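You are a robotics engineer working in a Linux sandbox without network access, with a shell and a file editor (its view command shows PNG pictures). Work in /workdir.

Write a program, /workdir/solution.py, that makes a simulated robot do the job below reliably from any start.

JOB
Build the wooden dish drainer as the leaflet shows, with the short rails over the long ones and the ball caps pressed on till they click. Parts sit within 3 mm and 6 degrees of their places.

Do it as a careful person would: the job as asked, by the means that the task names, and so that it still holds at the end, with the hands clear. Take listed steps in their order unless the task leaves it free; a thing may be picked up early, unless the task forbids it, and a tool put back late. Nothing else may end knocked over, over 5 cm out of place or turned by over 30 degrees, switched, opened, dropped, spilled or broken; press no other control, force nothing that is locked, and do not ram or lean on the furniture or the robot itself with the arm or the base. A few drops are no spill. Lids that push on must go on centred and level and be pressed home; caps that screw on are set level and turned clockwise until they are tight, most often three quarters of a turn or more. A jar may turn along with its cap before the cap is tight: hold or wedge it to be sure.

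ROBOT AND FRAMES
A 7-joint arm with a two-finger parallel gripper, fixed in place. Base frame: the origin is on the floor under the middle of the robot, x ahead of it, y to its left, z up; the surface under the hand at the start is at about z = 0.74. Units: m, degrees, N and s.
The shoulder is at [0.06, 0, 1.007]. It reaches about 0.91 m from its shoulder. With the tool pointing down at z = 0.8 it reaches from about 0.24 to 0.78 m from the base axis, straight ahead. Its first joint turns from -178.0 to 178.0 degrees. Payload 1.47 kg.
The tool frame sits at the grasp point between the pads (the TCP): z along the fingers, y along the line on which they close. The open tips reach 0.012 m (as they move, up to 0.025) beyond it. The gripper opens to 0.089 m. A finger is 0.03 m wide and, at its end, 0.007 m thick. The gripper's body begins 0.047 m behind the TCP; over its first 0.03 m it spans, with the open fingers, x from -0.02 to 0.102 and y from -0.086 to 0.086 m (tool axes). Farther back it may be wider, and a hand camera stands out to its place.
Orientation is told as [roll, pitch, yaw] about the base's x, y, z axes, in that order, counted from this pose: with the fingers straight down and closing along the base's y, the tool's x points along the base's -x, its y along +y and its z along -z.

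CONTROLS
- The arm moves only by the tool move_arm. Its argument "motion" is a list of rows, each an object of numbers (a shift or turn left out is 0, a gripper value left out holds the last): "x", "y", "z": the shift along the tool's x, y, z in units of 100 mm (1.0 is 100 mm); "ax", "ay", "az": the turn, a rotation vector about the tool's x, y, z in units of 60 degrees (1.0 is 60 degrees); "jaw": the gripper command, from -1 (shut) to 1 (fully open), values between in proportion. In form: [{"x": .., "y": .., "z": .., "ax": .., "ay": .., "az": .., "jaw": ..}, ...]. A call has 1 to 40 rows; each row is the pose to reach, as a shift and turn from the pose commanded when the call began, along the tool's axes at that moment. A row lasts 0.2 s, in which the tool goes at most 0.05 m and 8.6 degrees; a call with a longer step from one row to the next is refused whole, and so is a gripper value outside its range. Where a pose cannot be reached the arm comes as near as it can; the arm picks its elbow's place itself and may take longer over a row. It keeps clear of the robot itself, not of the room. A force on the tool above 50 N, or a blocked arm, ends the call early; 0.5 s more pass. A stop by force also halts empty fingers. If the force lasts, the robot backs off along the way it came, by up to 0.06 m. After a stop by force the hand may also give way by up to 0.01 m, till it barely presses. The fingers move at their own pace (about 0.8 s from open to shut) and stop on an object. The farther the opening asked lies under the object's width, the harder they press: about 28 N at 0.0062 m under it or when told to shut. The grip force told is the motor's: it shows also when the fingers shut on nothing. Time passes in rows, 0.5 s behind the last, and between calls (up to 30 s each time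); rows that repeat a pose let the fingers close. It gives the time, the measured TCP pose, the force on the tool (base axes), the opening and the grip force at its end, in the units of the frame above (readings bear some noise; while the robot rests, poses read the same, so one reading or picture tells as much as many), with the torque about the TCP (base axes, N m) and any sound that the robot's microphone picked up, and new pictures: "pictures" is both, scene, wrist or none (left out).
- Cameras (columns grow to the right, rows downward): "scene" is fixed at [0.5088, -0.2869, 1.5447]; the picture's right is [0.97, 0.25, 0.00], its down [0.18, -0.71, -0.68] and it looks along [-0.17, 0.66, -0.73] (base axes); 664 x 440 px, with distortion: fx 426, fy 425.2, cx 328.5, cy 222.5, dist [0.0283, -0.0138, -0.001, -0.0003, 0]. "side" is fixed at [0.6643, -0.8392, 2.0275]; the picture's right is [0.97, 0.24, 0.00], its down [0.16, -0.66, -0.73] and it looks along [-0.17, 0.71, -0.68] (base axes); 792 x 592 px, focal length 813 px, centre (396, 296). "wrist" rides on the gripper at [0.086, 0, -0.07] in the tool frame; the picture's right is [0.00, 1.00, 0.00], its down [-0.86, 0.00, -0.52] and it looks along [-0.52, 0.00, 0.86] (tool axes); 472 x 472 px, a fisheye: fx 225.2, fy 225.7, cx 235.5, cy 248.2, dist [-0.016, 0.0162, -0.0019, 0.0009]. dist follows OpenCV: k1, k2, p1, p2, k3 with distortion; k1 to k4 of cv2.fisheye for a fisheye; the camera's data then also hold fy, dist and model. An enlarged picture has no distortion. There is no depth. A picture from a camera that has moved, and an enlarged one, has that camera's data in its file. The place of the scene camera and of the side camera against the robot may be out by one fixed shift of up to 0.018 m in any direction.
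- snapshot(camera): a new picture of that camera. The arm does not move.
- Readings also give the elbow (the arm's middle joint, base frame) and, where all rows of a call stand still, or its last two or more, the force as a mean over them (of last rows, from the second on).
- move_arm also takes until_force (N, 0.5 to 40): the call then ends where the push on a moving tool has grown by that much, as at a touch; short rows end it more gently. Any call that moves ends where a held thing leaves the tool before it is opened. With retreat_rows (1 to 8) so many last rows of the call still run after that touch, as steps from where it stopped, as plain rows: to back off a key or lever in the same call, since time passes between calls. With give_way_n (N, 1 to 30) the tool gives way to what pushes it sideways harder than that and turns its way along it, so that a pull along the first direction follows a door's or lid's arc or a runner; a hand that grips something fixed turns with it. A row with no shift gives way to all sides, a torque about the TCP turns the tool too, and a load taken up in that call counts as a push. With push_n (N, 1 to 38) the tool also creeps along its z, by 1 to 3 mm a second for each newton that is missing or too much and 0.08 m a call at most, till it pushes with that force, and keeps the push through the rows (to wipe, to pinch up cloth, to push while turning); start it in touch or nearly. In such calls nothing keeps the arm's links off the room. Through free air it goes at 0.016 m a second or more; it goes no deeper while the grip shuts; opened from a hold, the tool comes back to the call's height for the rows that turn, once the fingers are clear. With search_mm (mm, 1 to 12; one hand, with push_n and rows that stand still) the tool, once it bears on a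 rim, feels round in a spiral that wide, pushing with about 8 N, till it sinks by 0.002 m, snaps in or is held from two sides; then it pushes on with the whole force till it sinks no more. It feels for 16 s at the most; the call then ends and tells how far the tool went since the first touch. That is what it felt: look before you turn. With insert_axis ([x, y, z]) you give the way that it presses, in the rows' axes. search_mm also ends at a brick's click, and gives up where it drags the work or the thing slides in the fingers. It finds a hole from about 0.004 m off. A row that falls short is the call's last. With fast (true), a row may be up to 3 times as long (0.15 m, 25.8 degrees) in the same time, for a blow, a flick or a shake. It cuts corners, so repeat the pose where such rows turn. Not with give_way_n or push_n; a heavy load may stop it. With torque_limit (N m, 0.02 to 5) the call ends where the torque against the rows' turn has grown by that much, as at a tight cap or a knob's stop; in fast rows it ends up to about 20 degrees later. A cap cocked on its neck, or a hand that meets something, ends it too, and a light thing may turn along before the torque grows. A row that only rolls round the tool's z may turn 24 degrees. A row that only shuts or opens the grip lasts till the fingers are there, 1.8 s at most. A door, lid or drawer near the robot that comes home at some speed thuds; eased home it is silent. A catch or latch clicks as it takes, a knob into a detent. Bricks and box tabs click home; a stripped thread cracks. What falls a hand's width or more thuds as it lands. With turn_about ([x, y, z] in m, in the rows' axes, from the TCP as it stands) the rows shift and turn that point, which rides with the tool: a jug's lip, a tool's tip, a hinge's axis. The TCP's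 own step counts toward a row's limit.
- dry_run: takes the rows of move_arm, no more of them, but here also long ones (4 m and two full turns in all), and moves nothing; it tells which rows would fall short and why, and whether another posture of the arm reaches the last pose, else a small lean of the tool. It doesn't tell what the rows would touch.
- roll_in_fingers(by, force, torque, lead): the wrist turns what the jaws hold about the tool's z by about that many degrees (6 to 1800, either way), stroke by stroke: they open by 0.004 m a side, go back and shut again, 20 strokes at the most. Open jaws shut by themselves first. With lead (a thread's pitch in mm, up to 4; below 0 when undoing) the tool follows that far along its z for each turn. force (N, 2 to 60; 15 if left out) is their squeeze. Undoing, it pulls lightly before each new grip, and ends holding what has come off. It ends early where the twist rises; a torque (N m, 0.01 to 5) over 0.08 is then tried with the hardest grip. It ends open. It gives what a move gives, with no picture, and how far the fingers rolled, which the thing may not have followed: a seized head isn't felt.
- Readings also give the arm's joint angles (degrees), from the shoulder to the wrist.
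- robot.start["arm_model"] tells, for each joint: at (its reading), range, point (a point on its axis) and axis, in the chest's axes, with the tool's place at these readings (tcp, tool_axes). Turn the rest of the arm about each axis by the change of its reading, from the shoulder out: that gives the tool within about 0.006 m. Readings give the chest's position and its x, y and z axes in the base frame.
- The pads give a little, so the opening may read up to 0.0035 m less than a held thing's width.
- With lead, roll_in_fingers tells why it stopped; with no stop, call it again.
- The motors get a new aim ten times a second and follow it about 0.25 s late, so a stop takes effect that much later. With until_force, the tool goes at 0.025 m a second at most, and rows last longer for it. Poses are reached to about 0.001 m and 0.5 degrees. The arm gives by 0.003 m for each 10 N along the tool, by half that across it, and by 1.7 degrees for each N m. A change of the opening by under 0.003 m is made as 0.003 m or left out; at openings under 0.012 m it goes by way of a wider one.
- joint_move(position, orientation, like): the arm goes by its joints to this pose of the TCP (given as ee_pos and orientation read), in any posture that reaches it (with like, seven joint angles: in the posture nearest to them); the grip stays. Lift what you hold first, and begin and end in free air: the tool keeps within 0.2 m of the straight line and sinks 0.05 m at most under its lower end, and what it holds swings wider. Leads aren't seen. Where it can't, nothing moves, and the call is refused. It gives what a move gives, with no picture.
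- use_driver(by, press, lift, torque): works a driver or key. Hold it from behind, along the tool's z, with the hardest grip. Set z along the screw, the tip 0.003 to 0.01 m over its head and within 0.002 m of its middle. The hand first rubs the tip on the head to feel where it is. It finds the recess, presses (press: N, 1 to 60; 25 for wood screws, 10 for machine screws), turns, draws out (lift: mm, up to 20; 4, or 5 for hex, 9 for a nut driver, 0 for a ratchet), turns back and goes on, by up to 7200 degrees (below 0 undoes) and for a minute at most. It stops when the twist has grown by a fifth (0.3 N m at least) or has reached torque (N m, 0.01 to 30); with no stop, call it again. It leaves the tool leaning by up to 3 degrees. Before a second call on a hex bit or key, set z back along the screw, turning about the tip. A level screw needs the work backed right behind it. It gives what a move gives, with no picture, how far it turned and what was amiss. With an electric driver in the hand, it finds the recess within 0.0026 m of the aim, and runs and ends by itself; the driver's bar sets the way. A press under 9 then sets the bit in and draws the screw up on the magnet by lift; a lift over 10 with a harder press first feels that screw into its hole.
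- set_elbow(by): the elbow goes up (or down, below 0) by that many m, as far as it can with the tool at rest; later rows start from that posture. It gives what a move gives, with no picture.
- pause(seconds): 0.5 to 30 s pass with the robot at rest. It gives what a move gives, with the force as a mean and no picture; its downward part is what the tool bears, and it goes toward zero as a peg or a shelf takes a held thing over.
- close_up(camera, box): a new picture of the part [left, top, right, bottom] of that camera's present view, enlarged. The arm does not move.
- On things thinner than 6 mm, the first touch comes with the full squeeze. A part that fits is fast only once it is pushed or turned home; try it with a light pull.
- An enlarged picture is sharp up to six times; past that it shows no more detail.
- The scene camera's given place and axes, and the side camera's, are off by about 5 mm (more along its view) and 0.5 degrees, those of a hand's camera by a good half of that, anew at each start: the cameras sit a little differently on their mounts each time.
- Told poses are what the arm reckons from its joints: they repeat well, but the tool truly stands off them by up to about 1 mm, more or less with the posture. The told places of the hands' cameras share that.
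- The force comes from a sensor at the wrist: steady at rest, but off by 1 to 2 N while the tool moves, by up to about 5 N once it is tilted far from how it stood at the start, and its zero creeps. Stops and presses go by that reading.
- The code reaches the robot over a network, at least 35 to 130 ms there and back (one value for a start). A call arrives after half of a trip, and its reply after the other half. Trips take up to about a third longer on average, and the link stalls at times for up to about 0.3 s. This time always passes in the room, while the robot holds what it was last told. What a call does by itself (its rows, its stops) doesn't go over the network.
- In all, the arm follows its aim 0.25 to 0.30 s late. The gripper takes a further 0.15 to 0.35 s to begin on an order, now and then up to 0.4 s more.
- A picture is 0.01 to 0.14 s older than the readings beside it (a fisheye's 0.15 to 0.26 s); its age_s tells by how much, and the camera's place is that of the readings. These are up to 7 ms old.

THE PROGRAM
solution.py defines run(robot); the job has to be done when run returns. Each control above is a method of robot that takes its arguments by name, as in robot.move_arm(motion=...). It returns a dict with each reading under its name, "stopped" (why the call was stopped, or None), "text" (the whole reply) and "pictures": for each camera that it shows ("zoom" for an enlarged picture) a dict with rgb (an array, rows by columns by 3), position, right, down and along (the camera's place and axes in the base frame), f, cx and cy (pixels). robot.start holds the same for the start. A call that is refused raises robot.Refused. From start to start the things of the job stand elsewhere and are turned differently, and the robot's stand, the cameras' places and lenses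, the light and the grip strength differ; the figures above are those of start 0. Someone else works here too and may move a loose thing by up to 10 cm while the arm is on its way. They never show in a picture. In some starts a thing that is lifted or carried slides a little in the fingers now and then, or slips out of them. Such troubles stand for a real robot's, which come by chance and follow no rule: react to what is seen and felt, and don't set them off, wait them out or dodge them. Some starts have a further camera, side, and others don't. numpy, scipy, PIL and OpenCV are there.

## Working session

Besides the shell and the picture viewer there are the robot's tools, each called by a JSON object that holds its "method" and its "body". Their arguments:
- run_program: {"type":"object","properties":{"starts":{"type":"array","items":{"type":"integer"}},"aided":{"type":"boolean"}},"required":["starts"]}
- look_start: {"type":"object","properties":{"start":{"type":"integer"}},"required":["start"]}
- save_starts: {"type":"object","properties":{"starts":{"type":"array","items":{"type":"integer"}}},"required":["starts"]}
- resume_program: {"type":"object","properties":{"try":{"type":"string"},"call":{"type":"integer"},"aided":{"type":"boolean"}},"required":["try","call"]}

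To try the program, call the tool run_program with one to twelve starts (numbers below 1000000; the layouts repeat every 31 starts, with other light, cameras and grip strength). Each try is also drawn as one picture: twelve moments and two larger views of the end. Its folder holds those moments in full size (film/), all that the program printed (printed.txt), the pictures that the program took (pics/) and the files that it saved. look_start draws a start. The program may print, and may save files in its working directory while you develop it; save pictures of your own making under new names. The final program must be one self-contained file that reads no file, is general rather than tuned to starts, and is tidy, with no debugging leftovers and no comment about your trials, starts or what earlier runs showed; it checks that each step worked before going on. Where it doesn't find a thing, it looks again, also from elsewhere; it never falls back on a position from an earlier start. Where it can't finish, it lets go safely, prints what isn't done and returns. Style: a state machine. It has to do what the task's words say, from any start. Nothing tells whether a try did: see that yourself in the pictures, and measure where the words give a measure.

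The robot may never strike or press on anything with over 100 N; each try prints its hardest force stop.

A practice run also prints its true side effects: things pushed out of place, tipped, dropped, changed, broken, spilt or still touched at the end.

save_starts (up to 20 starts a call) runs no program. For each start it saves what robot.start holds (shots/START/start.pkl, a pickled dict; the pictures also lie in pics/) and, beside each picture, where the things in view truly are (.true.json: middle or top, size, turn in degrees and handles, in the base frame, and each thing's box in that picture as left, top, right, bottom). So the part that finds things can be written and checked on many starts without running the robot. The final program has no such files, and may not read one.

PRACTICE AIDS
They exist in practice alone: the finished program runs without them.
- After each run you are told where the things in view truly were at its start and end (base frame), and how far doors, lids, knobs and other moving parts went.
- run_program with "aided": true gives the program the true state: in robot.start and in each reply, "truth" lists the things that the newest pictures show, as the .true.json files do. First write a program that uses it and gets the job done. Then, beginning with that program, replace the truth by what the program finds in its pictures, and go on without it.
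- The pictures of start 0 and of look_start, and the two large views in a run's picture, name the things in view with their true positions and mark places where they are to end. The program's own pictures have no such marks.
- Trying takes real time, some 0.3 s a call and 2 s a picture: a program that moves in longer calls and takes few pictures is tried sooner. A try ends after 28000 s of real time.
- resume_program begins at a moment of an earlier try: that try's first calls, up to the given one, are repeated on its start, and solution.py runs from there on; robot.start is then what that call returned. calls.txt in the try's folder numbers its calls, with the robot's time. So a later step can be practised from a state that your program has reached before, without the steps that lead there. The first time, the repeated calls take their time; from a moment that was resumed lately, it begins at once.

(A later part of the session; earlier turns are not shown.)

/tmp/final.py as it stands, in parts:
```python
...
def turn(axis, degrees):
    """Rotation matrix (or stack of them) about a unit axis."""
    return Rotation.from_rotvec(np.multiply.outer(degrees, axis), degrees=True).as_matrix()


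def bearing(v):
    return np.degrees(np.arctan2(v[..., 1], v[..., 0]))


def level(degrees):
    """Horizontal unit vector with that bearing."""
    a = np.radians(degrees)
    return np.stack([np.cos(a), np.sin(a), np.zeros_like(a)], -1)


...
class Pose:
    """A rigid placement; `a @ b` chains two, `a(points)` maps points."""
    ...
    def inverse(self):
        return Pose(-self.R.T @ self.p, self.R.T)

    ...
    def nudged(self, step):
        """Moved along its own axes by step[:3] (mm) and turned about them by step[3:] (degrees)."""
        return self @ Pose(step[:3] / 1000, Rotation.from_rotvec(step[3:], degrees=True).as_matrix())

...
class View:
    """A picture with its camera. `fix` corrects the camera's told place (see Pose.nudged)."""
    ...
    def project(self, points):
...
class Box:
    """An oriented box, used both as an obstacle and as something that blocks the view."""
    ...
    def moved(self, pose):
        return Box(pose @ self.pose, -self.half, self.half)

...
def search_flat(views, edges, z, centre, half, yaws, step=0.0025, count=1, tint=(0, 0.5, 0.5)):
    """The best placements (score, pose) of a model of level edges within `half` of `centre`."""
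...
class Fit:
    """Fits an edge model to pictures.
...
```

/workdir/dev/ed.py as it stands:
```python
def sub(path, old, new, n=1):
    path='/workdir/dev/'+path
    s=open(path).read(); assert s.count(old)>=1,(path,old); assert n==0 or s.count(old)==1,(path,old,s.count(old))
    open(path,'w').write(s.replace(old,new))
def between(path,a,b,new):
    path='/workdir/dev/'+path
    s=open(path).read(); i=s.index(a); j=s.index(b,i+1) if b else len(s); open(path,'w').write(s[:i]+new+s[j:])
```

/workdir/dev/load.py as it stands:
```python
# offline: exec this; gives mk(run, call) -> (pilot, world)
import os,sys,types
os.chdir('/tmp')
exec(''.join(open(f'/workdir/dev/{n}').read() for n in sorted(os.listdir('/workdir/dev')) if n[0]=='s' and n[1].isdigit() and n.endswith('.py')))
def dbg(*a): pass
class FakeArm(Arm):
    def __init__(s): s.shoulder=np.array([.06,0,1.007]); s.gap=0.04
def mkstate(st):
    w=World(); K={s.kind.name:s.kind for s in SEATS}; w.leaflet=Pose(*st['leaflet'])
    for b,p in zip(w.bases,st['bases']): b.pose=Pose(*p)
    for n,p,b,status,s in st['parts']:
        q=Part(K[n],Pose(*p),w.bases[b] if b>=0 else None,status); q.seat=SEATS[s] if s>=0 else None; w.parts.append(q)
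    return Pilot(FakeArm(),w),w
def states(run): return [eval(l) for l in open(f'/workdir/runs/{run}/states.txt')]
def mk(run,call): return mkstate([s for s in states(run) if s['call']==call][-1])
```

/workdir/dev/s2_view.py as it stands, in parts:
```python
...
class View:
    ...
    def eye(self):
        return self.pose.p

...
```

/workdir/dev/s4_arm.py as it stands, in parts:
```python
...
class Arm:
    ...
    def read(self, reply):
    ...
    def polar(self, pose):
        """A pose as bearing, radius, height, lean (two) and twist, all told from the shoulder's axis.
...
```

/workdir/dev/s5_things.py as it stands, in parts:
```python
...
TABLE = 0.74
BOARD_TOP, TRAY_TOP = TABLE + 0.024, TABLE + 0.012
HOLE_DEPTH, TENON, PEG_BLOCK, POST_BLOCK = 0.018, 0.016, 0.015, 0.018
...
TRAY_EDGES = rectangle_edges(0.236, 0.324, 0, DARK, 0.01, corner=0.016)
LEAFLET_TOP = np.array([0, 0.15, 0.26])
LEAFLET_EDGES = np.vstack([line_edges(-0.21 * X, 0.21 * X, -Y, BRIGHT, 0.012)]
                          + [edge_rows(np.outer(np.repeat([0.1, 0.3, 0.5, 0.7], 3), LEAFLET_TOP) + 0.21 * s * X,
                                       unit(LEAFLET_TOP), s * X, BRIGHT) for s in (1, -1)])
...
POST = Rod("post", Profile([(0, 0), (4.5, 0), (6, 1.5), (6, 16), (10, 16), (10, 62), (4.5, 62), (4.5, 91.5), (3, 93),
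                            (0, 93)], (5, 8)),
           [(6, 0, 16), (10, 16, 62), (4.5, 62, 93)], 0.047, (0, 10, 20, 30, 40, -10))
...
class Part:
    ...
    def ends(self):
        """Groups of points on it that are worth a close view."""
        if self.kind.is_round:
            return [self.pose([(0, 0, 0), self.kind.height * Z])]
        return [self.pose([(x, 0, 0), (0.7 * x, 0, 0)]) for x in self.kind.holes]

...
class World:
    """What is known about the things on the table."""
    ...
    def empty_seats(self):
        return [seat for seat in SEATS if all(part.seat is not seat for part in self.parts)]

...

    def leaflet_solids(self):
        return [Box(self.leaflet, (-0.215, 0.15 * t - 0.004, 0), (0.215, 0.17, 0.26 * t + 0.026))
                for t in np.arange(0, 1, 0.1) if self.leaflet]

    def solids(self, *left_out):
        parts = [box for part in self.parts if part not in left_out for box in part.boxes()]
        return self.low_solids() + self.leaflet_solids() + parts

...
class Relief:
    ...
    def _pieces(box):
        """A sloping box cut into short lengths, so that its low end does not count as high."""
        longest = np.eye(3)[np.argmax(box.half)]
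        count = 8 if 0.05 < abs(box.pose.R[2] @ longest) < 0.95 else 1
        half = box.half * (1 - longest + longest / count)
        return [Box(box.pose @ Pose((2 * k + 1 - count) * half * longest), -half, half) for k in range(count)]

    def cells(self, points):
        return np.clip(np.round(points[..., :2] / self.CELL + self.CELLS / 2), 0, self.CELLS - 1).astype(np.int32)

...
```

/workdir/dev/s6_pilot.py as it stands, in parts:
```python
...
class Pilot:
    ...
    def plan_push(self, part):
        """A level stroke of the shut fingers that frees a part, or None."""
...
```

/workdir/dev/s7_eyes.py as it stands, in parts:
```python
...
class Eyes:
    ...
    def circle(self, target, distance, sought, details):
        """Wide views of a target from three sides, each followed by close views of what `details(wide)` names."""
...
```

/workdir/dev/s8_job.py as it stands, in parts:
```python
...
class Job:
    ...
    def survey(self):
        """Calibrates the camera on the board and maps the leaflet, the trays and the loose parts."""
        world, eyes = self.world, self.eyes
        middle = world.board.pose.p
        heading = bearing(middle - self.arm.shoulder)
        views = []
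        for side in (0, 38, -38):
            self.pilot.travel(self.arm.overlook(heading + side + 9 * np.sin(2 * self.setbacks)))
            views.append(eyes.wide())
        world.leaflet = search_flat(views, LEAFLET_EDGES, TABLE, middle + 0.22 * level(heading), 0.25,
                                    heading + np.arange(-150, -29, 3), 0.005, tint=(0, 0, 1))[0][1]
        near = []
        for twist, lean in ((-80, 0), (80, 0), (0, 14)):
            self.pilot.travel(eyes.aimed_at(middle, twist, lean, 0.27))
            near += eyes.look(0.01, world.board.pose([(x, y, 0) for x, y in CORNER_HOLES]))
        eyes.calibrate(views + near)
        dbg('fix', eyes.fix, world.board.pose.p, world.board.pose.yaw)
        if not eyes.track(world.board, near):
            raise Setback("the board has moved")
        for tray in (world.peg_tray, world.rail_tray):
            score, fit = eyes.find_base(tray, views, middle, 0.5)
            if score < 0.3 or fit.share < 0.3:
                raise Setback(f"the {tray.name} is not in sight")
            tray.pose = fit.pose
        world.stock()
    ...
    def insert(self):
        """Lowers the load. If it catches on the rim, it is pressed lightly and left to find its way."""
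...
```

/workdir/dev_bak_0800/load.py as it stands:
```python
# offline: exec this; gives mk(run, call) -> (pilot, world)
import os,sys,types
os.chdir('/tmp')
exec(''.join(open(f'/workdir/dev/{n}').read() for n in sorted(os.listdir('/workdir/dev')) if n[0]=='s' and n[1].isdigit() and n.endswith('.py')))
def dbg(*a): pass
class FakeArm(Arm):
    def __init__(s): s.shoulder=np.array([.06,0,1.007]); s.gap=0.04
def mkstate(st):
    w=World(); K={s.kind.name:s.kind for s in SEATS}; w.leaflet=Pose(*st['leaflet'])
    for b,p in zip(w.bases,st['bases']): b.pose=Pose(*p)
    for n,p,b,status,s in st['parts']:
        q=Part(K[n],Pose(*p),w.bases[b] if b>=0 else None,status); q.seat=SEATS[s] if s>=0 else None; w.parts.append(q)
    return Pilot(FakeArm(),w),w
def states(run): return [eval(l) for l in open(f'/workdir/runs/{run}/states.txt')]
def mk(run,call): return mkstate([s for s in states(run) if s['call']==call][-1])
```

View /tmp/m.png

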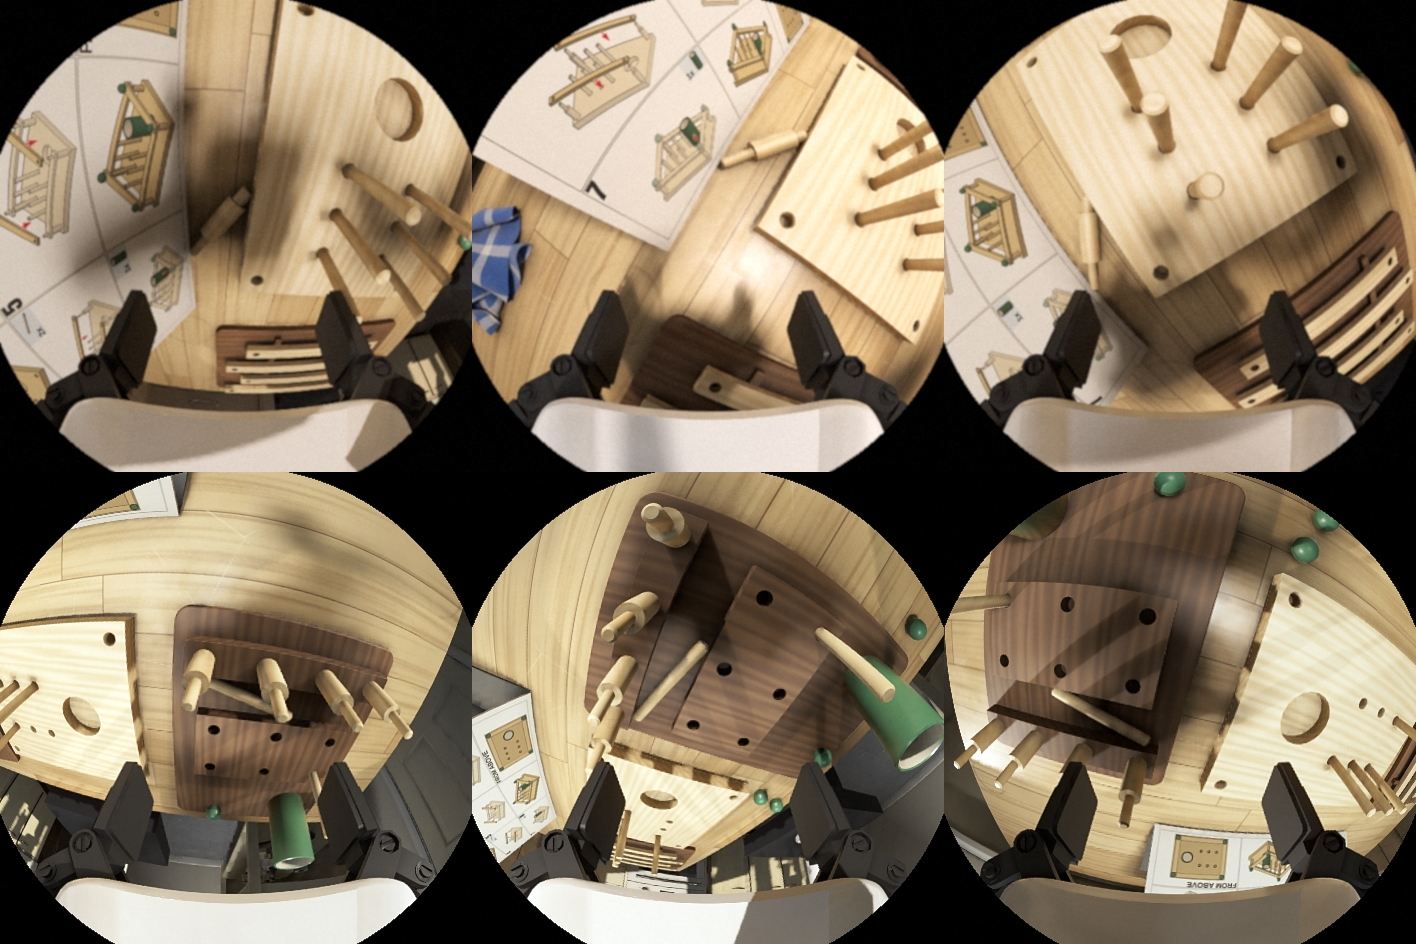

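```bash
cd /workdir && sed -n '/^class Box/,/^def [a-z_]*edges/p' dev/s1_geom.py dev/s2_view.py dev/s3_edges.py | head -70; sed -n '/^class Fit/,$p' dev/s3_edges.py; grep -n "state at call" runs/040_start47/debug.txt | tail -30 | head -12; grep -n "state at call" runs/040_start44/debug.txt | head -14
```

```text
class Box:
    """An oriented box, used both as an obstacle and as something that blocks the view."""

    def __init__(self, pose, low, high):
        low, high = np.array(low, float), np.array(high, float)
        self.pose = pose @ Pose((low + high) / 2)
        self.half = np.abs(high - low) / 2

    def moved(self, pose):
        return Box(pose @ self.pose, -self.half, self.half)

    def distance(self, points):
        q = np.abs((points - self.pose.p) @ self.pose.R) - self.half
        return np.linalg.norm(np.maximum(q, 0), axis=-1) + np.minimum(q.max(-1), 0)

    def wires(self, count):
        """Points along the box's twelve edges."""
        lines = np.array([[(t, a, b) for t in np.linspace(-1, 1, count)] for a in (1, -1) for b in (1, -1)])
        return self.pose(np.vstack([np.roll(lines, k, -1) for k in range(3)]).reshape(-1, 3) * self.half)

    def hides(self, eye, points, slack=0.002):
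        start = (eye - self.pose.p) @ self.pose.R
        if np.all(np.abs(start) < self.half):
            return np.zeros(points.shape[:-1], bool)
        way = (points - eye) @ self.pose.R + 1e-12
        a, b = (-self.half - start) / way, (self.half - start) / way
        enter, leave = np.minimum(a, b).max(-1), np.maximum(a, b).min(-1)
        return (enter < leave) & (leave > 0) & (enter < 1 - slack / np.linalg.norm(way, axis=-1))


BRIGHT, DARK, EITHER = 1.0, -1.0, 0.0


def edge_rows(points, tangents, outward, sign):
    """Edge samples as rows: point, tangent, outward direction, and whether the inside is BRIGHT or DARK."""
    points, tangents, outward = np.broadcast_arrays(points, tangents, outward)
    return np.column_stack([points, tangents, outward, np.full(len(points), sign)])


def line_edges(a, b, outward, sign, spacing):
class Fit:
    """Fits an edge model to pictures.

    `model(eye)` gives the edges in the thing's frame; `spread` is how far (mm, degrees) the pose may be off
    along and about the axes of `frame` (by default its own), with 0 for what is known.
    """

    def __init__(self, model, pose, views, spread, reaches, frame=None):
        spread = np.array(spread, float)
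        free = spread > 0
        frame = pose if frame is None else frame
        mount = frame.inverse() @ pose
        change = np.zeros(6)

        def posed(values):
            change[free] = values
            return frame.nudged(change) @ mount

        def errors(values):
            guess = posed(values)
            return np.concatenate([edge_errors(view.eye, rays, place_edges(edges, guess)) / noise
                                   for view, edges, rays, noise in self.sightings])

        values = np.zeros(free.sum())
        for reach in reaches:
            self.pose = posed(values)
            self.in_sight = self._observe(model, views, reach)
            for _ in range(4):
                now = errors(values)
                slopes = np.array([errors(values + 0.01 * d) - now for d in np.eye(len(values))]).T / 0.01
                weights = 1 / (1 + (now / 1.5) ** 2) / 4
                stiffness = slopes.T @ (slopes * weights[:, None]) + np.diag(spread[free] ** -2.0)
                values = values - np.linalg.solve(stiffness, slopes.T @ (weights * now) + values / spread[free] ** 2)
        self.pose = posed(values)
        self.change = change
        self.doubt = np.zeros(6)
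        self.doubt[free] = np.sqrt(np.diag(np.linalg.inv(stiffness)))
        self.support = int(np.sum(np.abs(errors(values)) < 2))
        self.share = self.support / max(self.in_sight, 12)

    def _observe(self, model, views, reach):
        self.sightings, total = [], 0
        for view in views:
            edges = model(self.pose.inverse()(view.eye))
            in_sight, seen, points = observe_edges(view, place_edges(edges, self.pose), reach)
            noise = 1000 * np.maximum(view.pixel_size(points[seen]) * 0.3, max(reach / 8, 0.00012))
            self.sightings.append((view, edges[seen], unit(points[seen] - view.eye), noise))
            total += in_sight.sum()
        return total
268:   state at call 305 seated 6
274:   state at call 307 seated 6
281:   state at call 316 seated 6
287:   state at call 318 seated 6
294:   state at call 327 seated 6
300:   state at call 329 seated 6
307:   state at call 339 seated 6
313:   state at call 341 seated 6
320:   state at call 350 seated 6
326:   state at call 352 seated 6
333:   state at call 362 seated 6
339:   state at call 364 seated 6
14:   state at call 18 seated 0
34:   state at call 36 seated 1
54:   state at call 54 seated 2
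69:   state at call 67 seated 2
79:   state at call 82 seated 2
95:   state at call 104 seated 2
115:   state at call 123 seated 3
129:   state at call 136 seated 3
140:   state at call 152 seated 3
156:   state at call 174 seated 3
176:   state at call 192 seated 4
190:   state at call 205 seated 4
199:   state at call 221 seated 4
210:   state at call 239 seated 4
```

```bash
cd /workdir && grep -n "state at call\|PUSH\|left the tool" runs/040_start47/debug.txt | sed -n 8,16p; cat > /tmp/b.py <<'E'
exec(open('/workdir/dev/load.py').read())
import time
S=states('040_start47')
calls=[s['call'] for s in S if sum(p[4]>=0 for p in s['parts'])==6]
print(calls[:8])
def fine(self):
    return [Box(self.leaflet, (-0.213, 0.15 * t - 0.001, 0), (0.213, 0.17, 0.26 * t + 0.0065)) for t in np.arange(0, 1, 0.025)]
old=World.leaflet_solids
for c in calls[2:5]:
  for name,f in (('old',old),('fine',fine)):
    World.leaflet_solids=f
    p,w=mk('040_start47',c)
    part=[q for q in w.parts if q.kind is POST and q.tilt>50]
    if not part: continue
    part=part[0]
    L=w.leaflet.inverse(); B=w.board.pose.inverse()
    t=time.time()
    plan=p.plan(part,w.board.pose@w.empty_seats()[0].pose)
    st=p.plan_push(part) if plan.hold is None else None
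    print(c,name,part.status,'leaf',L(part.ends()[0]).round(3).tolist(),'board',B(part.ends()[0]).round(3).tolist(),round(plan.cost,1),plan.hold and p.arm.polar(plan.hold).round(2),plan.width,st and st.shift.round(3),round(time.time()-t,1))
E
python3 /tmp/b.py
```

```text
118:   state at call 140 seated 2
133:   state at call 163 seated 2
154:   state at call 186 seated 3
175:   state at call 207 seated 4
195:   state at call 226 seated 5
215:   state at call 244 seated 6
230:   !! call 257 move_arm stopped in row 3: the held thing left the tool; the commanded pose is now the measured one None
231:SETBACK Setback('stopped in row 3: the held thing left the tool; the commanded pose is now the measured one') 
234:   state at call 260 seated 6
[244, 260, 278, 294, 296, 305, 307, 316]
278 old known leaf [[-0.012, -0.047, 0.01], [-0.098, -0.01, 0.01]] board [[-0.002, 0.142, -0.014], [-0.091, 0.171, -0.014]] inf None None [-0.008  0.044  0.   ] 3.1
278 fine known leaf [[-0.012, -0.047, 0.01], [-0.098, -0.01, 0.01]] board [[-0.002, 0.142, -0.014], [-0.091, 0.171, -0.014]] 74.2 [ 10.14   0.59   0.77 -16.3   -7.7   58.51] 0.02 None 0.5
294 old known leaf [[-0.049, -0.062, 0.01], [-0.123, -0.005, 0.01]] board [[-0.037, 0.124, -0.014], [-0.115, 0.174, -0.014]] inf None None None 1.4
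294 fine known leaf [[-0.049, -0.062, 0.01], [-0.123, -0.005, 0.01]] board [[-0.037, 0.124, -0.014], [-0.115, 0.174, -0.014]] inf None None [-0.002 -0.03   0.   ] 1.4
296 old roughly known leaf [[-0.049, -0.062, 0.01], [-0.123, -0.005, 0.01]] board [[-0.037, 0.124, -0.014], [-0.115, 0.174, -0.014]] inf None None None 1.4
296 fine roughly known leaf [[-0.049, -0.062, 0.01], [-0.123, -0.005, 0.01]] board [[-0.037, 0.124, -0.014], [-0.115, 0.174, -0.014]] inf None None [-0.002 -0.03   0.   ] 1.4
```

```bash
cd /workdir && python3 - <<'E'
import json,glob
f=sorted(glob.glob('shots/*/pics/*.true.json')+glob.glob('shots/*/*.true.json'))
print(len(f),f[:2])
names=set()
for g in f:
    d=json.load(open(g))
    for t in (d if isinstance(d,list) else d.get('things',d)): names.add(t['name'] if isinstance(t,dict) else t)
print(names)
E
cat dev/off.py | head -60; sed -n '/^def search_flat/,/^class Fit/p' dev/s3_edges.py; sed -n '/^def observe_edges/,/^def edge_errors/p' dev/s3_edges.py
```

```text
36 ['shots/0/pics/000_scene.true.json', 'shots/0/pics/000_side.true.json']
{'long rail', 'short rail', 'cutlery pot', 'plate peg', 'corner post', 'drilled drainer board'}
import pickle,sys,glob
sys.path.insert(0,'/workdir')
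from mont import mont
for f in sorted(glob.glob('/workdir/dev/s[0-9]*.py')): exec(compile(open(f).read(),f,'exec'))
dbg=lambda *a:None
dbg_fit=dbg
def rect(v,pose,xr,yr,res,grid=0.02):
    u,w=np.meshgrid(np.arange(*xr,res),np.arange(yr[1],yr[0],-res))
    im=np.nan_to_num(v.sample(pose(np.stack([u,w,0*u],-1))))[...,::-1].astype(np.uint8).copy()
    if grid:
        ov=im.copy()
        for g in np.arange(np.ceil(xr[0]/grid)*grid,xr[1],grid):
            k=int(round((g-xr[0])/res)); cv2.line(ov,(k,0),(k,9999),(255,128,0),1); cv2.putText(im,f'{g*1000:.0f}',(k,10),0,.33,(0,255,255)); cv2.putText(ov,f'{g*1000:.0f}',(k,10),0,.33,(0,255,255))
        for g in np.arange(np.ceil(yr[0]/grid)*grid,yr[1],grid):
            k=int(round((yr[1]-g)/res)); cv2.line(ov,(0,k),(9999,k),(255,128,0),1); cv2.putText(im,f'{g*1000:.0f}',(0,k),0,.33,(0,255,255)); cv2.putText(ov,f'{g*1000:.0f}',(0,k),0,.33,(0,255,255))
        im=cv2.addWeighted(im,.65,ov,.35,0)
    return im
def truth(r,name): return [t for t in r['truth'] if name in t['name']]
def draw(v,edges,pose=None,scale=2,col=(0,0,255),im=None):
    if im is None: im=cv2.resize(v.rgb[...,::-1].astype(np.uint8),None,fx=scale,fy=scale,interpolation=cv2.INTER_CUBIC)
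    P=edges[:,:3] if pose is None else pose(edges[:,:3])
    for u in (v.project(P)+.5)*scale-.5:
        if np.all(np.abs(u)<5000): cv2.circle(im,(int(u[0]*16),int(u[1]*16)),16,col,-1,cv2.LINE_AA,4)
    return im
import json
def loadpic(path):
    j=json.load(open(path+'.json')); j['rgb']=cv2.imread(path+'.png')[...,::-1]; return j
import os,functools
@functools.lru_cache(None)
def picmap(d):
    calls=[int(l.split()[0]) for l in open(d+'/calls.txt') if 'snapshot' in l or 'close_up' in l]
    files=sorted((f[:-4] for f in os.listdir(d+'/pics') if f.endswith('.png') and not f.startswith('000')),key=lambda f:int(f.split('_')[0]))
    return dict(zip(calls,files))
def callpic(d,n): return loadpic(d+'/pics/'+picmap(d)[n])
def search_flat(views, edges, z, centre, half, yaws, step=0.0025, count=1, tint=(0, 0.5, 0.5)):
    """The best placements (score, pose) of a model of level edges within `half` of `centre`."""
    size = int(np.linalg.norm(edges[:, :2], axis=1).max() / step) + 2
    scores = 0
    for height in np.unique(edges[:, 2]):
        grid = ground_grid(centre, half + size * step, z + height, step)
        slope, layer = slope_map(views, grid, np.array(tint, np.float32)), []
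        for yaw in yaws:
            turned = place_edges(edges[edges[:, 2] == height], Pose(R=turn(Z, yaw)))
            cells = np.round(turned[:, :2] / step).astype(int) + size
            pattern = np.zeros((2 * size + 1, 2 * size + 1, 2), np.float32)
            np.add.at(pattern, (cells[:, 1], cells[:, 0]), -turned[:, 9:] * turned[:, 6:8] / len(edges))
            layer.append(cv2.matchTemplate(slope, pattern, cv2.TM_CCORR))
        scores = scores + np.array(layer)
    best, which = np.max(scores, 0), np.argmax(scores, 0)
    found = []
    for _ in range(count):
        row, col = np.unravel_index(np.argmax(best), best.shape)
        x, y, _ = grid[row + size, col + size]
        found.append((float(best[row, col]), Pose.flat(x, y, z, yaws[which[row, col]])))
        cv2.circle(best, (int(col), int(row)), int(0.02 / step), -1.0, -1)
    return found


def observe_edges(view, edges, reach):
    """Looks across each placed edge sample for the nearest strong edge in the picture.

    Returns which samples are in sight, which of those showed an edge, and where the edges were seen.
    """
    points, tangents = edges[:, :3], edges[:, 3:6]
    across = unit(np.cross(tangents, points - view.eye))
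    across *= np.sign(np.sum(across * edges[:, 6:9], -1, keepdims=True) + 1e-9)
    pixel = view.pixel_size(points)
    step = np.maximum(pixel * 0.6, reach / 14)
    ticks = np.arange(-18, 19)
    probes = points[:, None] + (step[:, None] * ticks)[..., None] * across[:, None]
    slide = (np.maximum(pixel, 0.0002)[:, None] * tangents)[:, None]
    profile = np.mean([view.sample(probes + k * slide) for k in (-1, 0, 1)], 0)
    in_sight = ~np.isnan(profile[:, 12:-12]).any((1, 2)) & ~view.hidden(points)
    profile = np.where(np.isnan(profile), np.nan_to_num(profile[:, 18:19]), profile)
    slope = ndimage.gaussian_filter1d(profile, 1.5, axis=1, order=1)
    slope /= ndimage.gaussian_filter1d(profile, 8, axis=1) + 20
    strength = np.where(edges[:, 9:] == EITHER, np.sqrt(np.mean(slope ** 2, -1)), -edges[:, 9:] * slope.mean(-1))
    offsets = np.abs(ticks) * step[:, None] / np.maximum(reach, 2 * pixel)[:, None]
    peaks = (strength >= np.roll(strength, 1, 1)) & (strength > np.roll(strength, -1, 1)) & (offsets <= 1)
    merit = np.where(peaks, np.sqrt(np.maximum(strength, 0)) * (1 - 0.5 * offsets ** 2), 0)
    k = np.clip(np.argmax(merit, 1), 1, len(ticks) - 2)
    rows = np.arange(len(edges))
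    before, top, after = (strength[rows, k + d] for d in (-1, 0, 1))
    shift = ticks[k] + np.clip((before - after) / (2 * (before - 2 * top + after) - 1e-9), -0.5, 0.5)
    seen = in_sight & (merit[rows, k] > 0) & (top > 0.009)
    return in_sight, seen, points + (shift * step)[:, None] * across


def edge_errors(eye, rays, edges):
    """How far each ray passes from its edge, in mm."""
    return np.sum(unit(np.cross(edges[:, 3:6], rays)) * (edges[:, :3] - eye), -1) * 1000


class Fit:
def observe_edges(view, edges, reach):
    """Looks across each placed edge sample for the nearest strong edge in the picture.

    Returns which samples are in sight, which of those showed an edge, and where the edges were seen.
    """
    points, tangents = edges[:, :3], edges[:, 3:6]
    across = unit(np.cross(tangents, points - view.eye))
    across *= np.sign(np.sum(across * edges[:, 6:9], -1, keepdims=True) + 1e-9)
    pixel = view.pixel_size(points)
    step = np.maximum(pixel * 0.6, reach / 14)
    ticks = np.arange(-18, 19)
    probes = points[:, None] + (step[:, None] * ticks)[..., None] * across[:, None]
    slide = (np.maximum(pixel, 0.0002)[:, None] * tangents)[:, None]
    profile = np.mean([view.sample(probes + k * slide) for k in (-1, 0, 1)], 0)
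    in_sight = ~np.isnan(profile[:, 12:-12]).any((1, 2)) & ~view.hidden(points)
    profile = np.where(np.isnan(profile), np.nan_to_num(profile[:, 18:19]), profile)
    slope = ndimage.gaussian_filter1d(profile, 1.5, axis=1, order=1)
    slope /= ndimage.gaussian_filter1d(profile, 8, axis=1) + 20
    strength = np.where(edges[:, 9:] == EITHER, np.sqrt(np.mean(slope ** 2, -1)), -edges[:, 9:] * slope.mean(-1))
    offsets = np.abs(ticks) * step[:, None] / np.maximum(reach, 2 * pixel)[:, None]
    peaks = (strength >= np.roll(strength, 1, 1)) & (strength > np.roll(strength, -1, 1)) & (offsets <= 1)
    merit = np.where(peaks, np.sqrt(np.maximum(strength, 0)) * (1 - 0.5 * offsets ** 2), 0)
    k = np.clip(np.argmax(merit, 1), 1, len(ticks) - 2)
    rows = np.arange(len(edges))
    before, top, after = (strength[rows, k + d] for d in (-1, 0, 1))
    shift = ticks[k] + np.clip((before - after) / (2 * (before - 2 * top + after) - 1e-9), -0.5, 0.5)
    seen = in_sight & (merit[rows, k] > 0) & (top > 0.009)
    return in_sight, seen, points + (shift * step)[:, None] * across


def edge_errors(eye, rays, edges):
```

```bash
cd /workdir && cat > /tmp/c.py <<'E'
exec(open('/workdir/dev/load.py').read())
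import json,glob
def loadpic(path):
    j=json.load(open(path+'.json')); j['rgb']=cv2.imread(path+'.png')[...,::-1]; return j
ims=[]
for d in sorted(glob.glob('/workdir/runs/035_start*')+glob.glob('/workdir/runs/040_start*')):
    st=states(d.split('/')[-1])[0]
    fs=sorted((f[:-4] for f in glob.glob(d+'/pics/*_wrist.png') if '/000_' not in f),key=lambda f:int(f.split('/')[-1].split('_')[0]))[:7]
    views=[View(loadpic(f),np.array(st['fix'])) for f in fs[1:]]
    for v in views: v.screens=[]
    L=Pose(*st['leaflet'])
    a=Fit(lambda e:LEAFLET_EDGES,L,views,[6,6,3,3,0,2],(0.008,0.004,0.002))
    b=Fit(lambda e:LEAFLET_EDGES,L,views,[6,6,0,0,0,2],(0.008,0.004,0.002))
    print(d[-11:],a.change.round(1),round(a.share,2),a.support,'|',b.change.round(1),round(b.share,2),b.support)
    v=views[0]; im=np.ascontiguousarray(v.rgb[...,::-1].astype(np.uint8)); im=cv2.resize(im,None,fx=2,fy=2)
    for P,col in ((L,(255,0,0)),(b.pose,(0,0,255))):
        for u in (v.project(P(LEAFLET_EDGES[:,:3]))+.5)*2-.5: cv2.circle(im,(int(u[0]*16),int(u[1]*16)),20,col,-1,cv2.LINE_AA,4)
    ims.append(im[:500])
cv2.imwrite('/tmp/m.png',np.vstack([ims[0],ims[12]]))
E
python3 /tmp/c.py
```

```text
035_start12 [ 2.1  0.5  6.   0.4  0.  -0.7] 0.92 250 | [ 2.   3.9  0.   0.   0.  -0.7] 0.5 139
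035_start13 [ 1.1 -6.9  5.4  0.4  0.  -0.2] 0.97 268 | [ 0.5 -3.3  0.   0.   0.  -0.2] 0.78 217
035_start14 [-1.5 -3.5  5.3 -0.1  0.  -0.6] 0.89 264 | [-1.5 -1.3  0.   0.   0.  -0.6] 0.68 204
035_start15 [ 4.6 -8.2  6.   0.1  0.  -0.8] 1.0 253 | [-1.8 -3.3  0.   0.   0.  -0.8] 0.68 173
035_start16 [ 3.5  4.9  5.2 -0.1  0.   1.7] 0.94 275 | [3.3 7.2 0.  0.  0.  1.7] 0.65 192
035_start17 [ 2.4 -2.9  5.4 -0.2  0.   1.4] 0.88 260 | [ 2.1 -0.3  0.   0.   0.   1.3] 0.66 196
035_start18 [ 8.6 -3.8  6.4  0.2  0.   1.5] 1.0 251 | [2.2 1.1 0.  0.  0.  1.5] 0.65 164
035_start19 [-0.2 -7.9  5.   0.   0.  -0.3] 0.94 256 | [ 0.  -5.   0.   0.   0.  -0.2] 0.72 204
035_start20 [ 1.2 -1.9  6.1 -0.5  0.  -0.6] 0.9 238 | [-0.2  1.5  0.   0.   0.  -0.6] 0.57 153
040_start44 [ 0.8 -7.8  9.5 -4.5  0.  -0.2] 0.53 141 | [ 1.  -0.7  0.   0.   0.   0.2] 0.28 76
040_start45 [ 3.4 -6.4  4.9 -0.3  0.  -0.8] 0.91 269 | [ 2.8 -4.2  0.   0.   0.  -0.7] 0.72 217
040_start46 [-2.6 -9.8  5.8 -0.6  0.  -0.8] 0.92 231 | [-0.4 -5.3  0.   0.   0.  -0.8] 0.6 153
040_start47 [-3.4 -3.1  5.3 -0.2  0.  -0.7] 0.93 269 | [-3.8 -0.7  0.   0.   0.  -0.6] 0.66 190
040_start49 [ 1.3 -3.4  5.9 -0.   0.  -1.1] 1.0 251 | [-4.5  1.4  0.   0.   0.  -1.1] 0.74 189
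040_start51 [ -0.3 -10.6   6.7  -1.6   0.   -0.7] 0.8 212 | [-3.2 -6.4  0.   0.   0.  -0.6] 0.36 96
```

View /tmp/m.png

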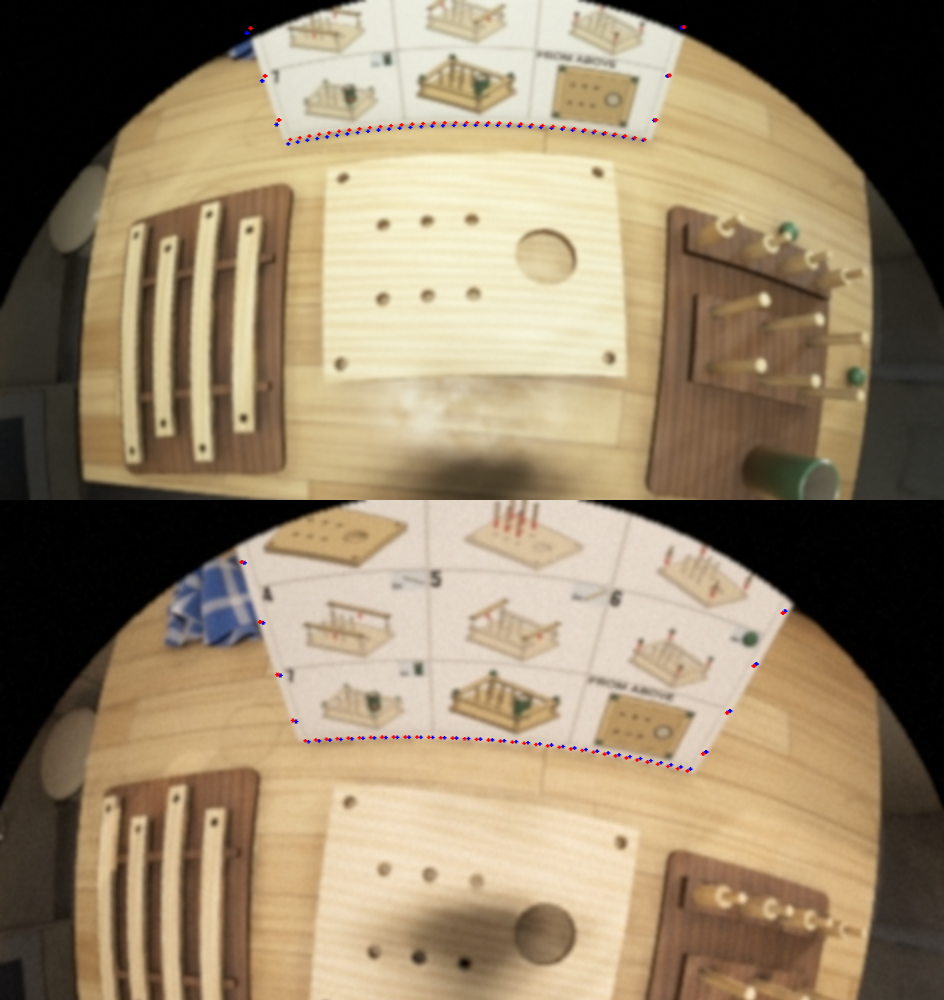

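```bash
cd /workdir && cp -r dev dev_bak_1000 && cat > /tmp/e.py <<'E'
import sys; sys.path.insert(0,'dev')
from ed import *
sub('s5_things.py','''BOARD_TOP, TRAY_TOP = TABLE + 0.024, TABLE + 0.012''','''BOARD_TOP, TRAY_TOP, LEAFLET_FOOT = TABLE + 0.024, TABLE + 0.012, TABLE + 0.0057''')
sub('s5_things.py','''LEAFLET_TOP = np.array([0, 0.15, 0.26])
''','''LEAFLET_TOP = np.array([0, 0.15, 0.26])
LEAFLET_SOLID = Box(Pose(R=turn(X, 60)), (-0.213, -0.006, -0.15), (0.213, 0.303, 0.001))
''')
between('s5_things.py','''    def leaflet_solids''','''    def solids''','''    def leaflet_solids(self):
        return [LEAFLET_SOLID.moved(self.leaflet)] if self.leaflet else []

''')
between('s5_things.py','''        longest = np.eye(3)''','''    def cells''','''        spans = 2 * box.half * np.minimum(np.abs(box.pose.R[2]), np.hypot(*box.pose.R[:2]))
        sloping, count = np.eye(3)[np.argmax(spans)], int(spans.max() / 0.003) + 1
        half = box.half * (1 - sloping + sloping / count)
        return [Box(box.pose @ Pose((2 * k + 1 - count) * half * sloping), -half, half) for k in range(count)]

''')
sub('s8_job.py','''        world.leaflet = search_flat(views, LEAFLET_EDGES, TABLE, middle''','''        world.leaflet = search_flat(views, LEAFLET_EDGES, LEAFLET_FOOT, middle''')
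sub('s8_job.py','''        dbg('fix', eyes.fix''','''        world.leaflet = Fit(lambda eye: LEAFLET_EDGES, world.leaflet, views + near, [6, 6, 0, 0, 0, 2],
                            (0.008, 0.004, 0.002)).pose
        dbg('fix', eyes.fix''')
E
python3 /tmp/e.py; sed -n '/^class View/,$p' dev/s2_view.py | head -40; cat > /tmp/c.py <<'E'
exec(open('/workdir/dev/load.py').read())
import json,glob,pickle
def loadpic(path):
    j=json.load(open(path+'.json')); j['rgb']=cv2.imread(path+'.png')[...,::-1]; return j
out={}
for d in sorted(glob.glob('/workdir/runs/03[2-5]_start*')+glob.glob('/workdir/runs/040_start*')):
    st=states(d.split('/')[-1])[0]
    fs=sorted((f[:-4] for f in glob.glob(d+'/pics/*_wrist.png') if '/000_' not in f),key=lambda f:int(f.split('/')[-1].split('_')[0]))[:7]
    views=[View(loadpic(f),np.zeros(6)) for f in fs[1:]]
    for v in views: v.screens=[]
    middle=np.array(st['bases'][0][0]); heading=bearing(middle-[.06,0,1])
    sc,L=search_flat(views[:3], LEAFLET_EDGES, LEAFLET_FOOT, middle + 0.22 * level(heading), 0.25,heading + np.arange(-150, -29, 3), 0.005, tint=(0, 0, 1))[0]
    for v in views: v.pose=v.told.nudged(np.array(st['fix']))
    b=Fit(lambda e:LEAFLET_EDGES,L,views,[6,6,0,0,0,2],(0.008,0.004,0.002))
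    a=Fit(lambda e:LEAFLET_EDGES,b.pose,views,[6,6,3,3,0,2],(0.004,0.002))
    out[d.split('/')[-1]]=(b.pose.p,b.pose.R)
    print(d[-12:],round(sc,2),b.change.round(1),round(b.share,2),b.support,'|',a.change.round(1),round(a.share,2))
pickle.dump(out,open('/workdir/dev/leaflets.pkl','wb'))
E
python3 /tmp/c.py
```

```text
class View:
    """A picture with its camera. `fix` corrects the camera's told place (see Pose.nudged)."""

    def __init__(self, picture, fix):
        self.rgb = picture["rgb"].astype(np.float32)
        self.height, self.width = self.rgb.shape[:2]
        axes = np.array([picture[k] for k in ("right", "down", "along")]).T
        self.told = Pose(picture["position"], Rotation.from_matrix(axes).as_matrix())
        self.pose = self.told.nudged(fix)
        self.focal = np.array([picture["f"], picture.get("fy", picture["f"])])
        self.centre = np.array([picture["cx"], picture["cy"]])
        self.model = picture.get("model")
        self.dist = picture.get("dist")
        self.screens = []

    @property
    def eye(self):
        return self.pose.p

    def project(self, points):
        q = (np.asarray(points) - self.eye) @ self.pose.R
        xy, depth = q[..., :2], q[..., 2:]
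        if self.model == "fisheye":
            radius = np.linalg.norm(xy, axis=-1, keepdims=True) + 1e-12
            theta = np.minimum(np.arctan2(radius, depth), 1.7)
            xy = xy / radius * theta * np.polyval([*self.dist[::-1], 1], theta ** 2)
        else:
            xy = np.clip(xy / np.maximum(depth, 1e-6), -20, 20)
            if self.model:
                k1, k2, p1, p2, k3 = self.dist
                r2 = np.minimum(np.sum(xy ** 2, -1, keepdims=True), 1.5)
                slant = np.array([p2, p1])
                xy = xy * (np.polyval([k3, k2, k1, 1], r2) + 2 * (xy @ slant)[..., None]) + r2 * slant
        return xy * self.focal + self.centre

    def rays(self, pixels):
        """Unit rays (base frame) through pixels."""
        xy = (np.asarray(pixels, float) - self.centre) / self.focal
        if self.model == "fisheye":
            radius = np.linalg.norm(xy, axis=-1, keepdims=True) + 1e-12
032_start124 0.56 [ 5.3 -4.4  0.   0.   0.   1.3] 0.91 245 | [ 0.  -0.1  0.1 -0.   0.   0. ] 0.91
032_start125 0.65 [2.9 1.7 0.  0.  0.  0.5] 0.95 262 | [ 0.  -0.2  0.3 -0.2  0.   0. ] 0.95
032_start127 0.53 [ 0.9 -4.1  0.   0.   0.   0.8] 0.98 256 | [-0.   0.  -0.1  0.2  0.   0. ] 0.98
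032_start130 0.56 [ 2.9 -7.7  0.   0.   0.   0.5] 0.94 246 | [-0.1  0.4 -0.7  0.1  0.   0. ] 0.94
032_start134 0.61 [-3.8  1.7  0.   0.   0.   0.3] 0.92 259 | [-0.  -0.2  0.3 -0.1  0.   0. ] 0.93
032_start135 0.64 [0.6 4.1 0.  0.  0.  0.3] 0.98 277 | [ 0.1 -0.4  0.6 -0.1  0.  -0. ] 0.99
033_start126 0.54 [ 8.  -6.1  0.   0.   0.   2. ] 0.92 258 | [ 0.  -0.   0.1  0.2  0.  -0. ] 0.95
033_start128 0.56 [ 1.1 -0.5  0.   0.   0.   0.1] 0.93 280 | [-0.  -0.1  0.2 -0.1  0.   0. ] 0.93
033_start129 0.55 [-3.7  8.5  0.   0.   0.   1.4] 0.91 245 | [ 0.1  0.2 -0.3  0.4  0.  -0. ] 0.91
033_start131 0.52 [ 4.2 -4.6  0.   0.   0.   0.3] 0.95 250 | [ 0.1  0.  -0.1  0.2  0.  -0. ] 0.95
033_start132 0.52 [0.7 3.7 0.  0.  0.  1.5] 0.91 247 | [ 0.  -0.2  0.4 -0.   0.   0. ] 0.91
033_start133 0.51 [ 0.2 -6.2  0.   0.   0.  -0.2] 0.94 214 | [-0.  -0.6  0.7 -0.8  0.  -0. ] 0.95
034_start155 0.52 [-1.3  2.6  0.   0.   0.   1.1] 0.91 254 | [-0.   0.2 -0.4  0.2  0.  -0. ] 0.91
034_start157 0.41 [ 2.   3.   0.   0.   0.  -1.1] 0.92 259 | [ 0.2 -0.1  0.2 -0.5  0.   0. ] 0.94
034_start158 0.49 [ 1.  -4.   0.   0.   0.   0.7] 0.97 249 | [ 0.  -0.3  0.6 -0.1  0.  -0. ] 0.98
034_start160 0.55 [ 3.  -5.8  0.   0.   0.   1.3] 0.88 229 | [ 0.1 -0.4  0.7 -0.4  0.   0. ] 0.91
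034_start162 0.55 [ 2.  -0.8  0.   0.   0.   0.2] 0.96 248 | [-0.1  0.2 -0.5 -0.1  0.   0. ] 0.95
034_start164 0.52 [ 2.9  0.   0.   0.   0.  -0.5] 0.96 222 | [ 0.   0.3 -0.5 -0.7  0.   0. ] 0.95
/035_start12 0.56 [-2.   3.9  0.   0.   0.  -0.6] 0.9 246 | [ 0.1 -0.2  0.4  0.3  0.  -0. ] 0.92
/035_start13 0.59 [-2.7 -4.5  0.   0.   0.   0.1] 0.97 268 | [-0.   0.1 -0.1  0.3  0.  -0. ] 0.97
/035_start14 0.63 [-0.7 -1.8  0.   0.   0.  -0.4] 0.89 264 | [-0.1  0.1 -0.2 -0.1  0.   0. ] 0.89
/035_start15 0.51 [ 1.7 -0.2  0.   0.   0.  -0.6] 1.0 253 | [ 0.  -0.3  0.5 -0.   0.   0. ] 1.0
/035_start16 0.5 [-1.2  2.6  0.   0.   0.  -0.9] 0.93 272 | [-0.1  0.2 -0.4 -0.2  0.  -0. ] 0.94
/035_start17 0.64 [5.  0.2 0.  0.  0.  1.5] 0.89 262 | [-0.1  0.  -0.1 -0.2  0.   0. ] 0.88
/035_start18 0.52 [ 6.3 -0.1  0.   0.   0.  -1.1] 0.98 247 | [ 0.3 -0.5  0.8  0.1  0.   0. ] 0.99
/035_start19 0.61 [ 0.7 -6.4  0.   0.   0.   0.1] 0.93 255 | [-0.1  0.2 -0.5 -0.1  0.   0. ] 0.94
/035_start20 0.54 [-4.7  0.5  0.   0.   0.  -0.5] 0.9 237 | [-0.  -0.3  0.6 -0.6  0.   0. ] 0.9
/040_start44 0.61 [1.4 0.1 0.  0.  0.  0.1] 0.42 112 | [ 0.3 -6.   8.3 -4.4  0.  -0.1] 0.62
/040_start45 0.64 [ 2.8 -5.8  0.   0.   0.  -0.5] 0.88 262 | [-0.2  0.2 -0.6 -0.4  0.   0. ] 0.9
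/040_start46 0.51 [ 1.  -7.2  0.   0.   0.  -0.5] 0.98 249 | [ 0.  -0.2  0.3  0.1  0.  -0. ] 1.0
/040_start47 0.55 [-1.1 -2.4  0.   0.   0.  -0.9] 0.93 267 | [-0.1  0.1 -0.2 -0.2  0.  -0. ] 0.93
/040_start49 0.45 [ 3.3  3.4  0.   0.   0.  -1.2] 1.0 251 | [ 0.  -0.2  0.3 -0.1  0.   0. ] 1.0
/040_start51 0.47 [-3.5 -5.9  0.   0.   0.  -0.6] 0.76 200 | [ 0.1 -0.7  1.2 -1.7  0.   0.1] 0.8
```

```bash
cd /workdir && cat > /tmp/d.py <<'E'
exec(open('/workdir/dev/load.py').read())
import json,glob,pickle
def loadpic(path):
    j=json.load(open(path+'.json')); j['rgb']=cv2.imread(path+'.png')[...,::-1]; return j
LF=pickle.load(open('/workdir/dev/leaflets.pkl','rb'))
rows=[]
for r in ('040_start44','035_start13'):
    d='/workdir/runs/'+r
    st=states(r)[0]
    fs=sorted((f[:-4] for f in glob.glob(d+'/pics/*_wrist.png') if '/000_' not in f),key=lambda f:int(f.split('/')[-1].split('_')[0]))[:7]
    views=[View(loadpic(f),np.array(st['fix'])) for f in fs[1:]]
    P=Pose(*LF[r]); ims=[]; print(P.p,P.yaw,st['fix'])
    for v in views[:3]:
        im=np.ascontiguousarray(v.rgb[...,::-1].astype(np.uint8))
        for u in v.project(P(LEAFLET_EDGES[:,:3])): cv2.circle(im,(int(u[0]*16),int(u[1]*16)),14,(0,0,255),-1,cv2.LINE_AA,4)
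        ims.append(im[:260])
    rows.append(np.hstack(ims))
cv2.imwrite('/tmp/m.png',np.vstack(rows))
E
python3 /tmp/d.py
```

```text
[0.74043498 0.02345087 0.7457    ] -89.94622407066579 [-0.46052674891029505, -1.3012586981689702, 9.394837157930708, -0.41960672025132767, 0.2015480578737071, -0.10025547559277968]
[0.73043176 0.02259464 0.7457    ] -89.93597683706588 [1.5704092409423454, 0.5962456335721985, 5.774526953639139, 0.06056425713078972, 0.13002258411388612, -0.4300246904398161]
```

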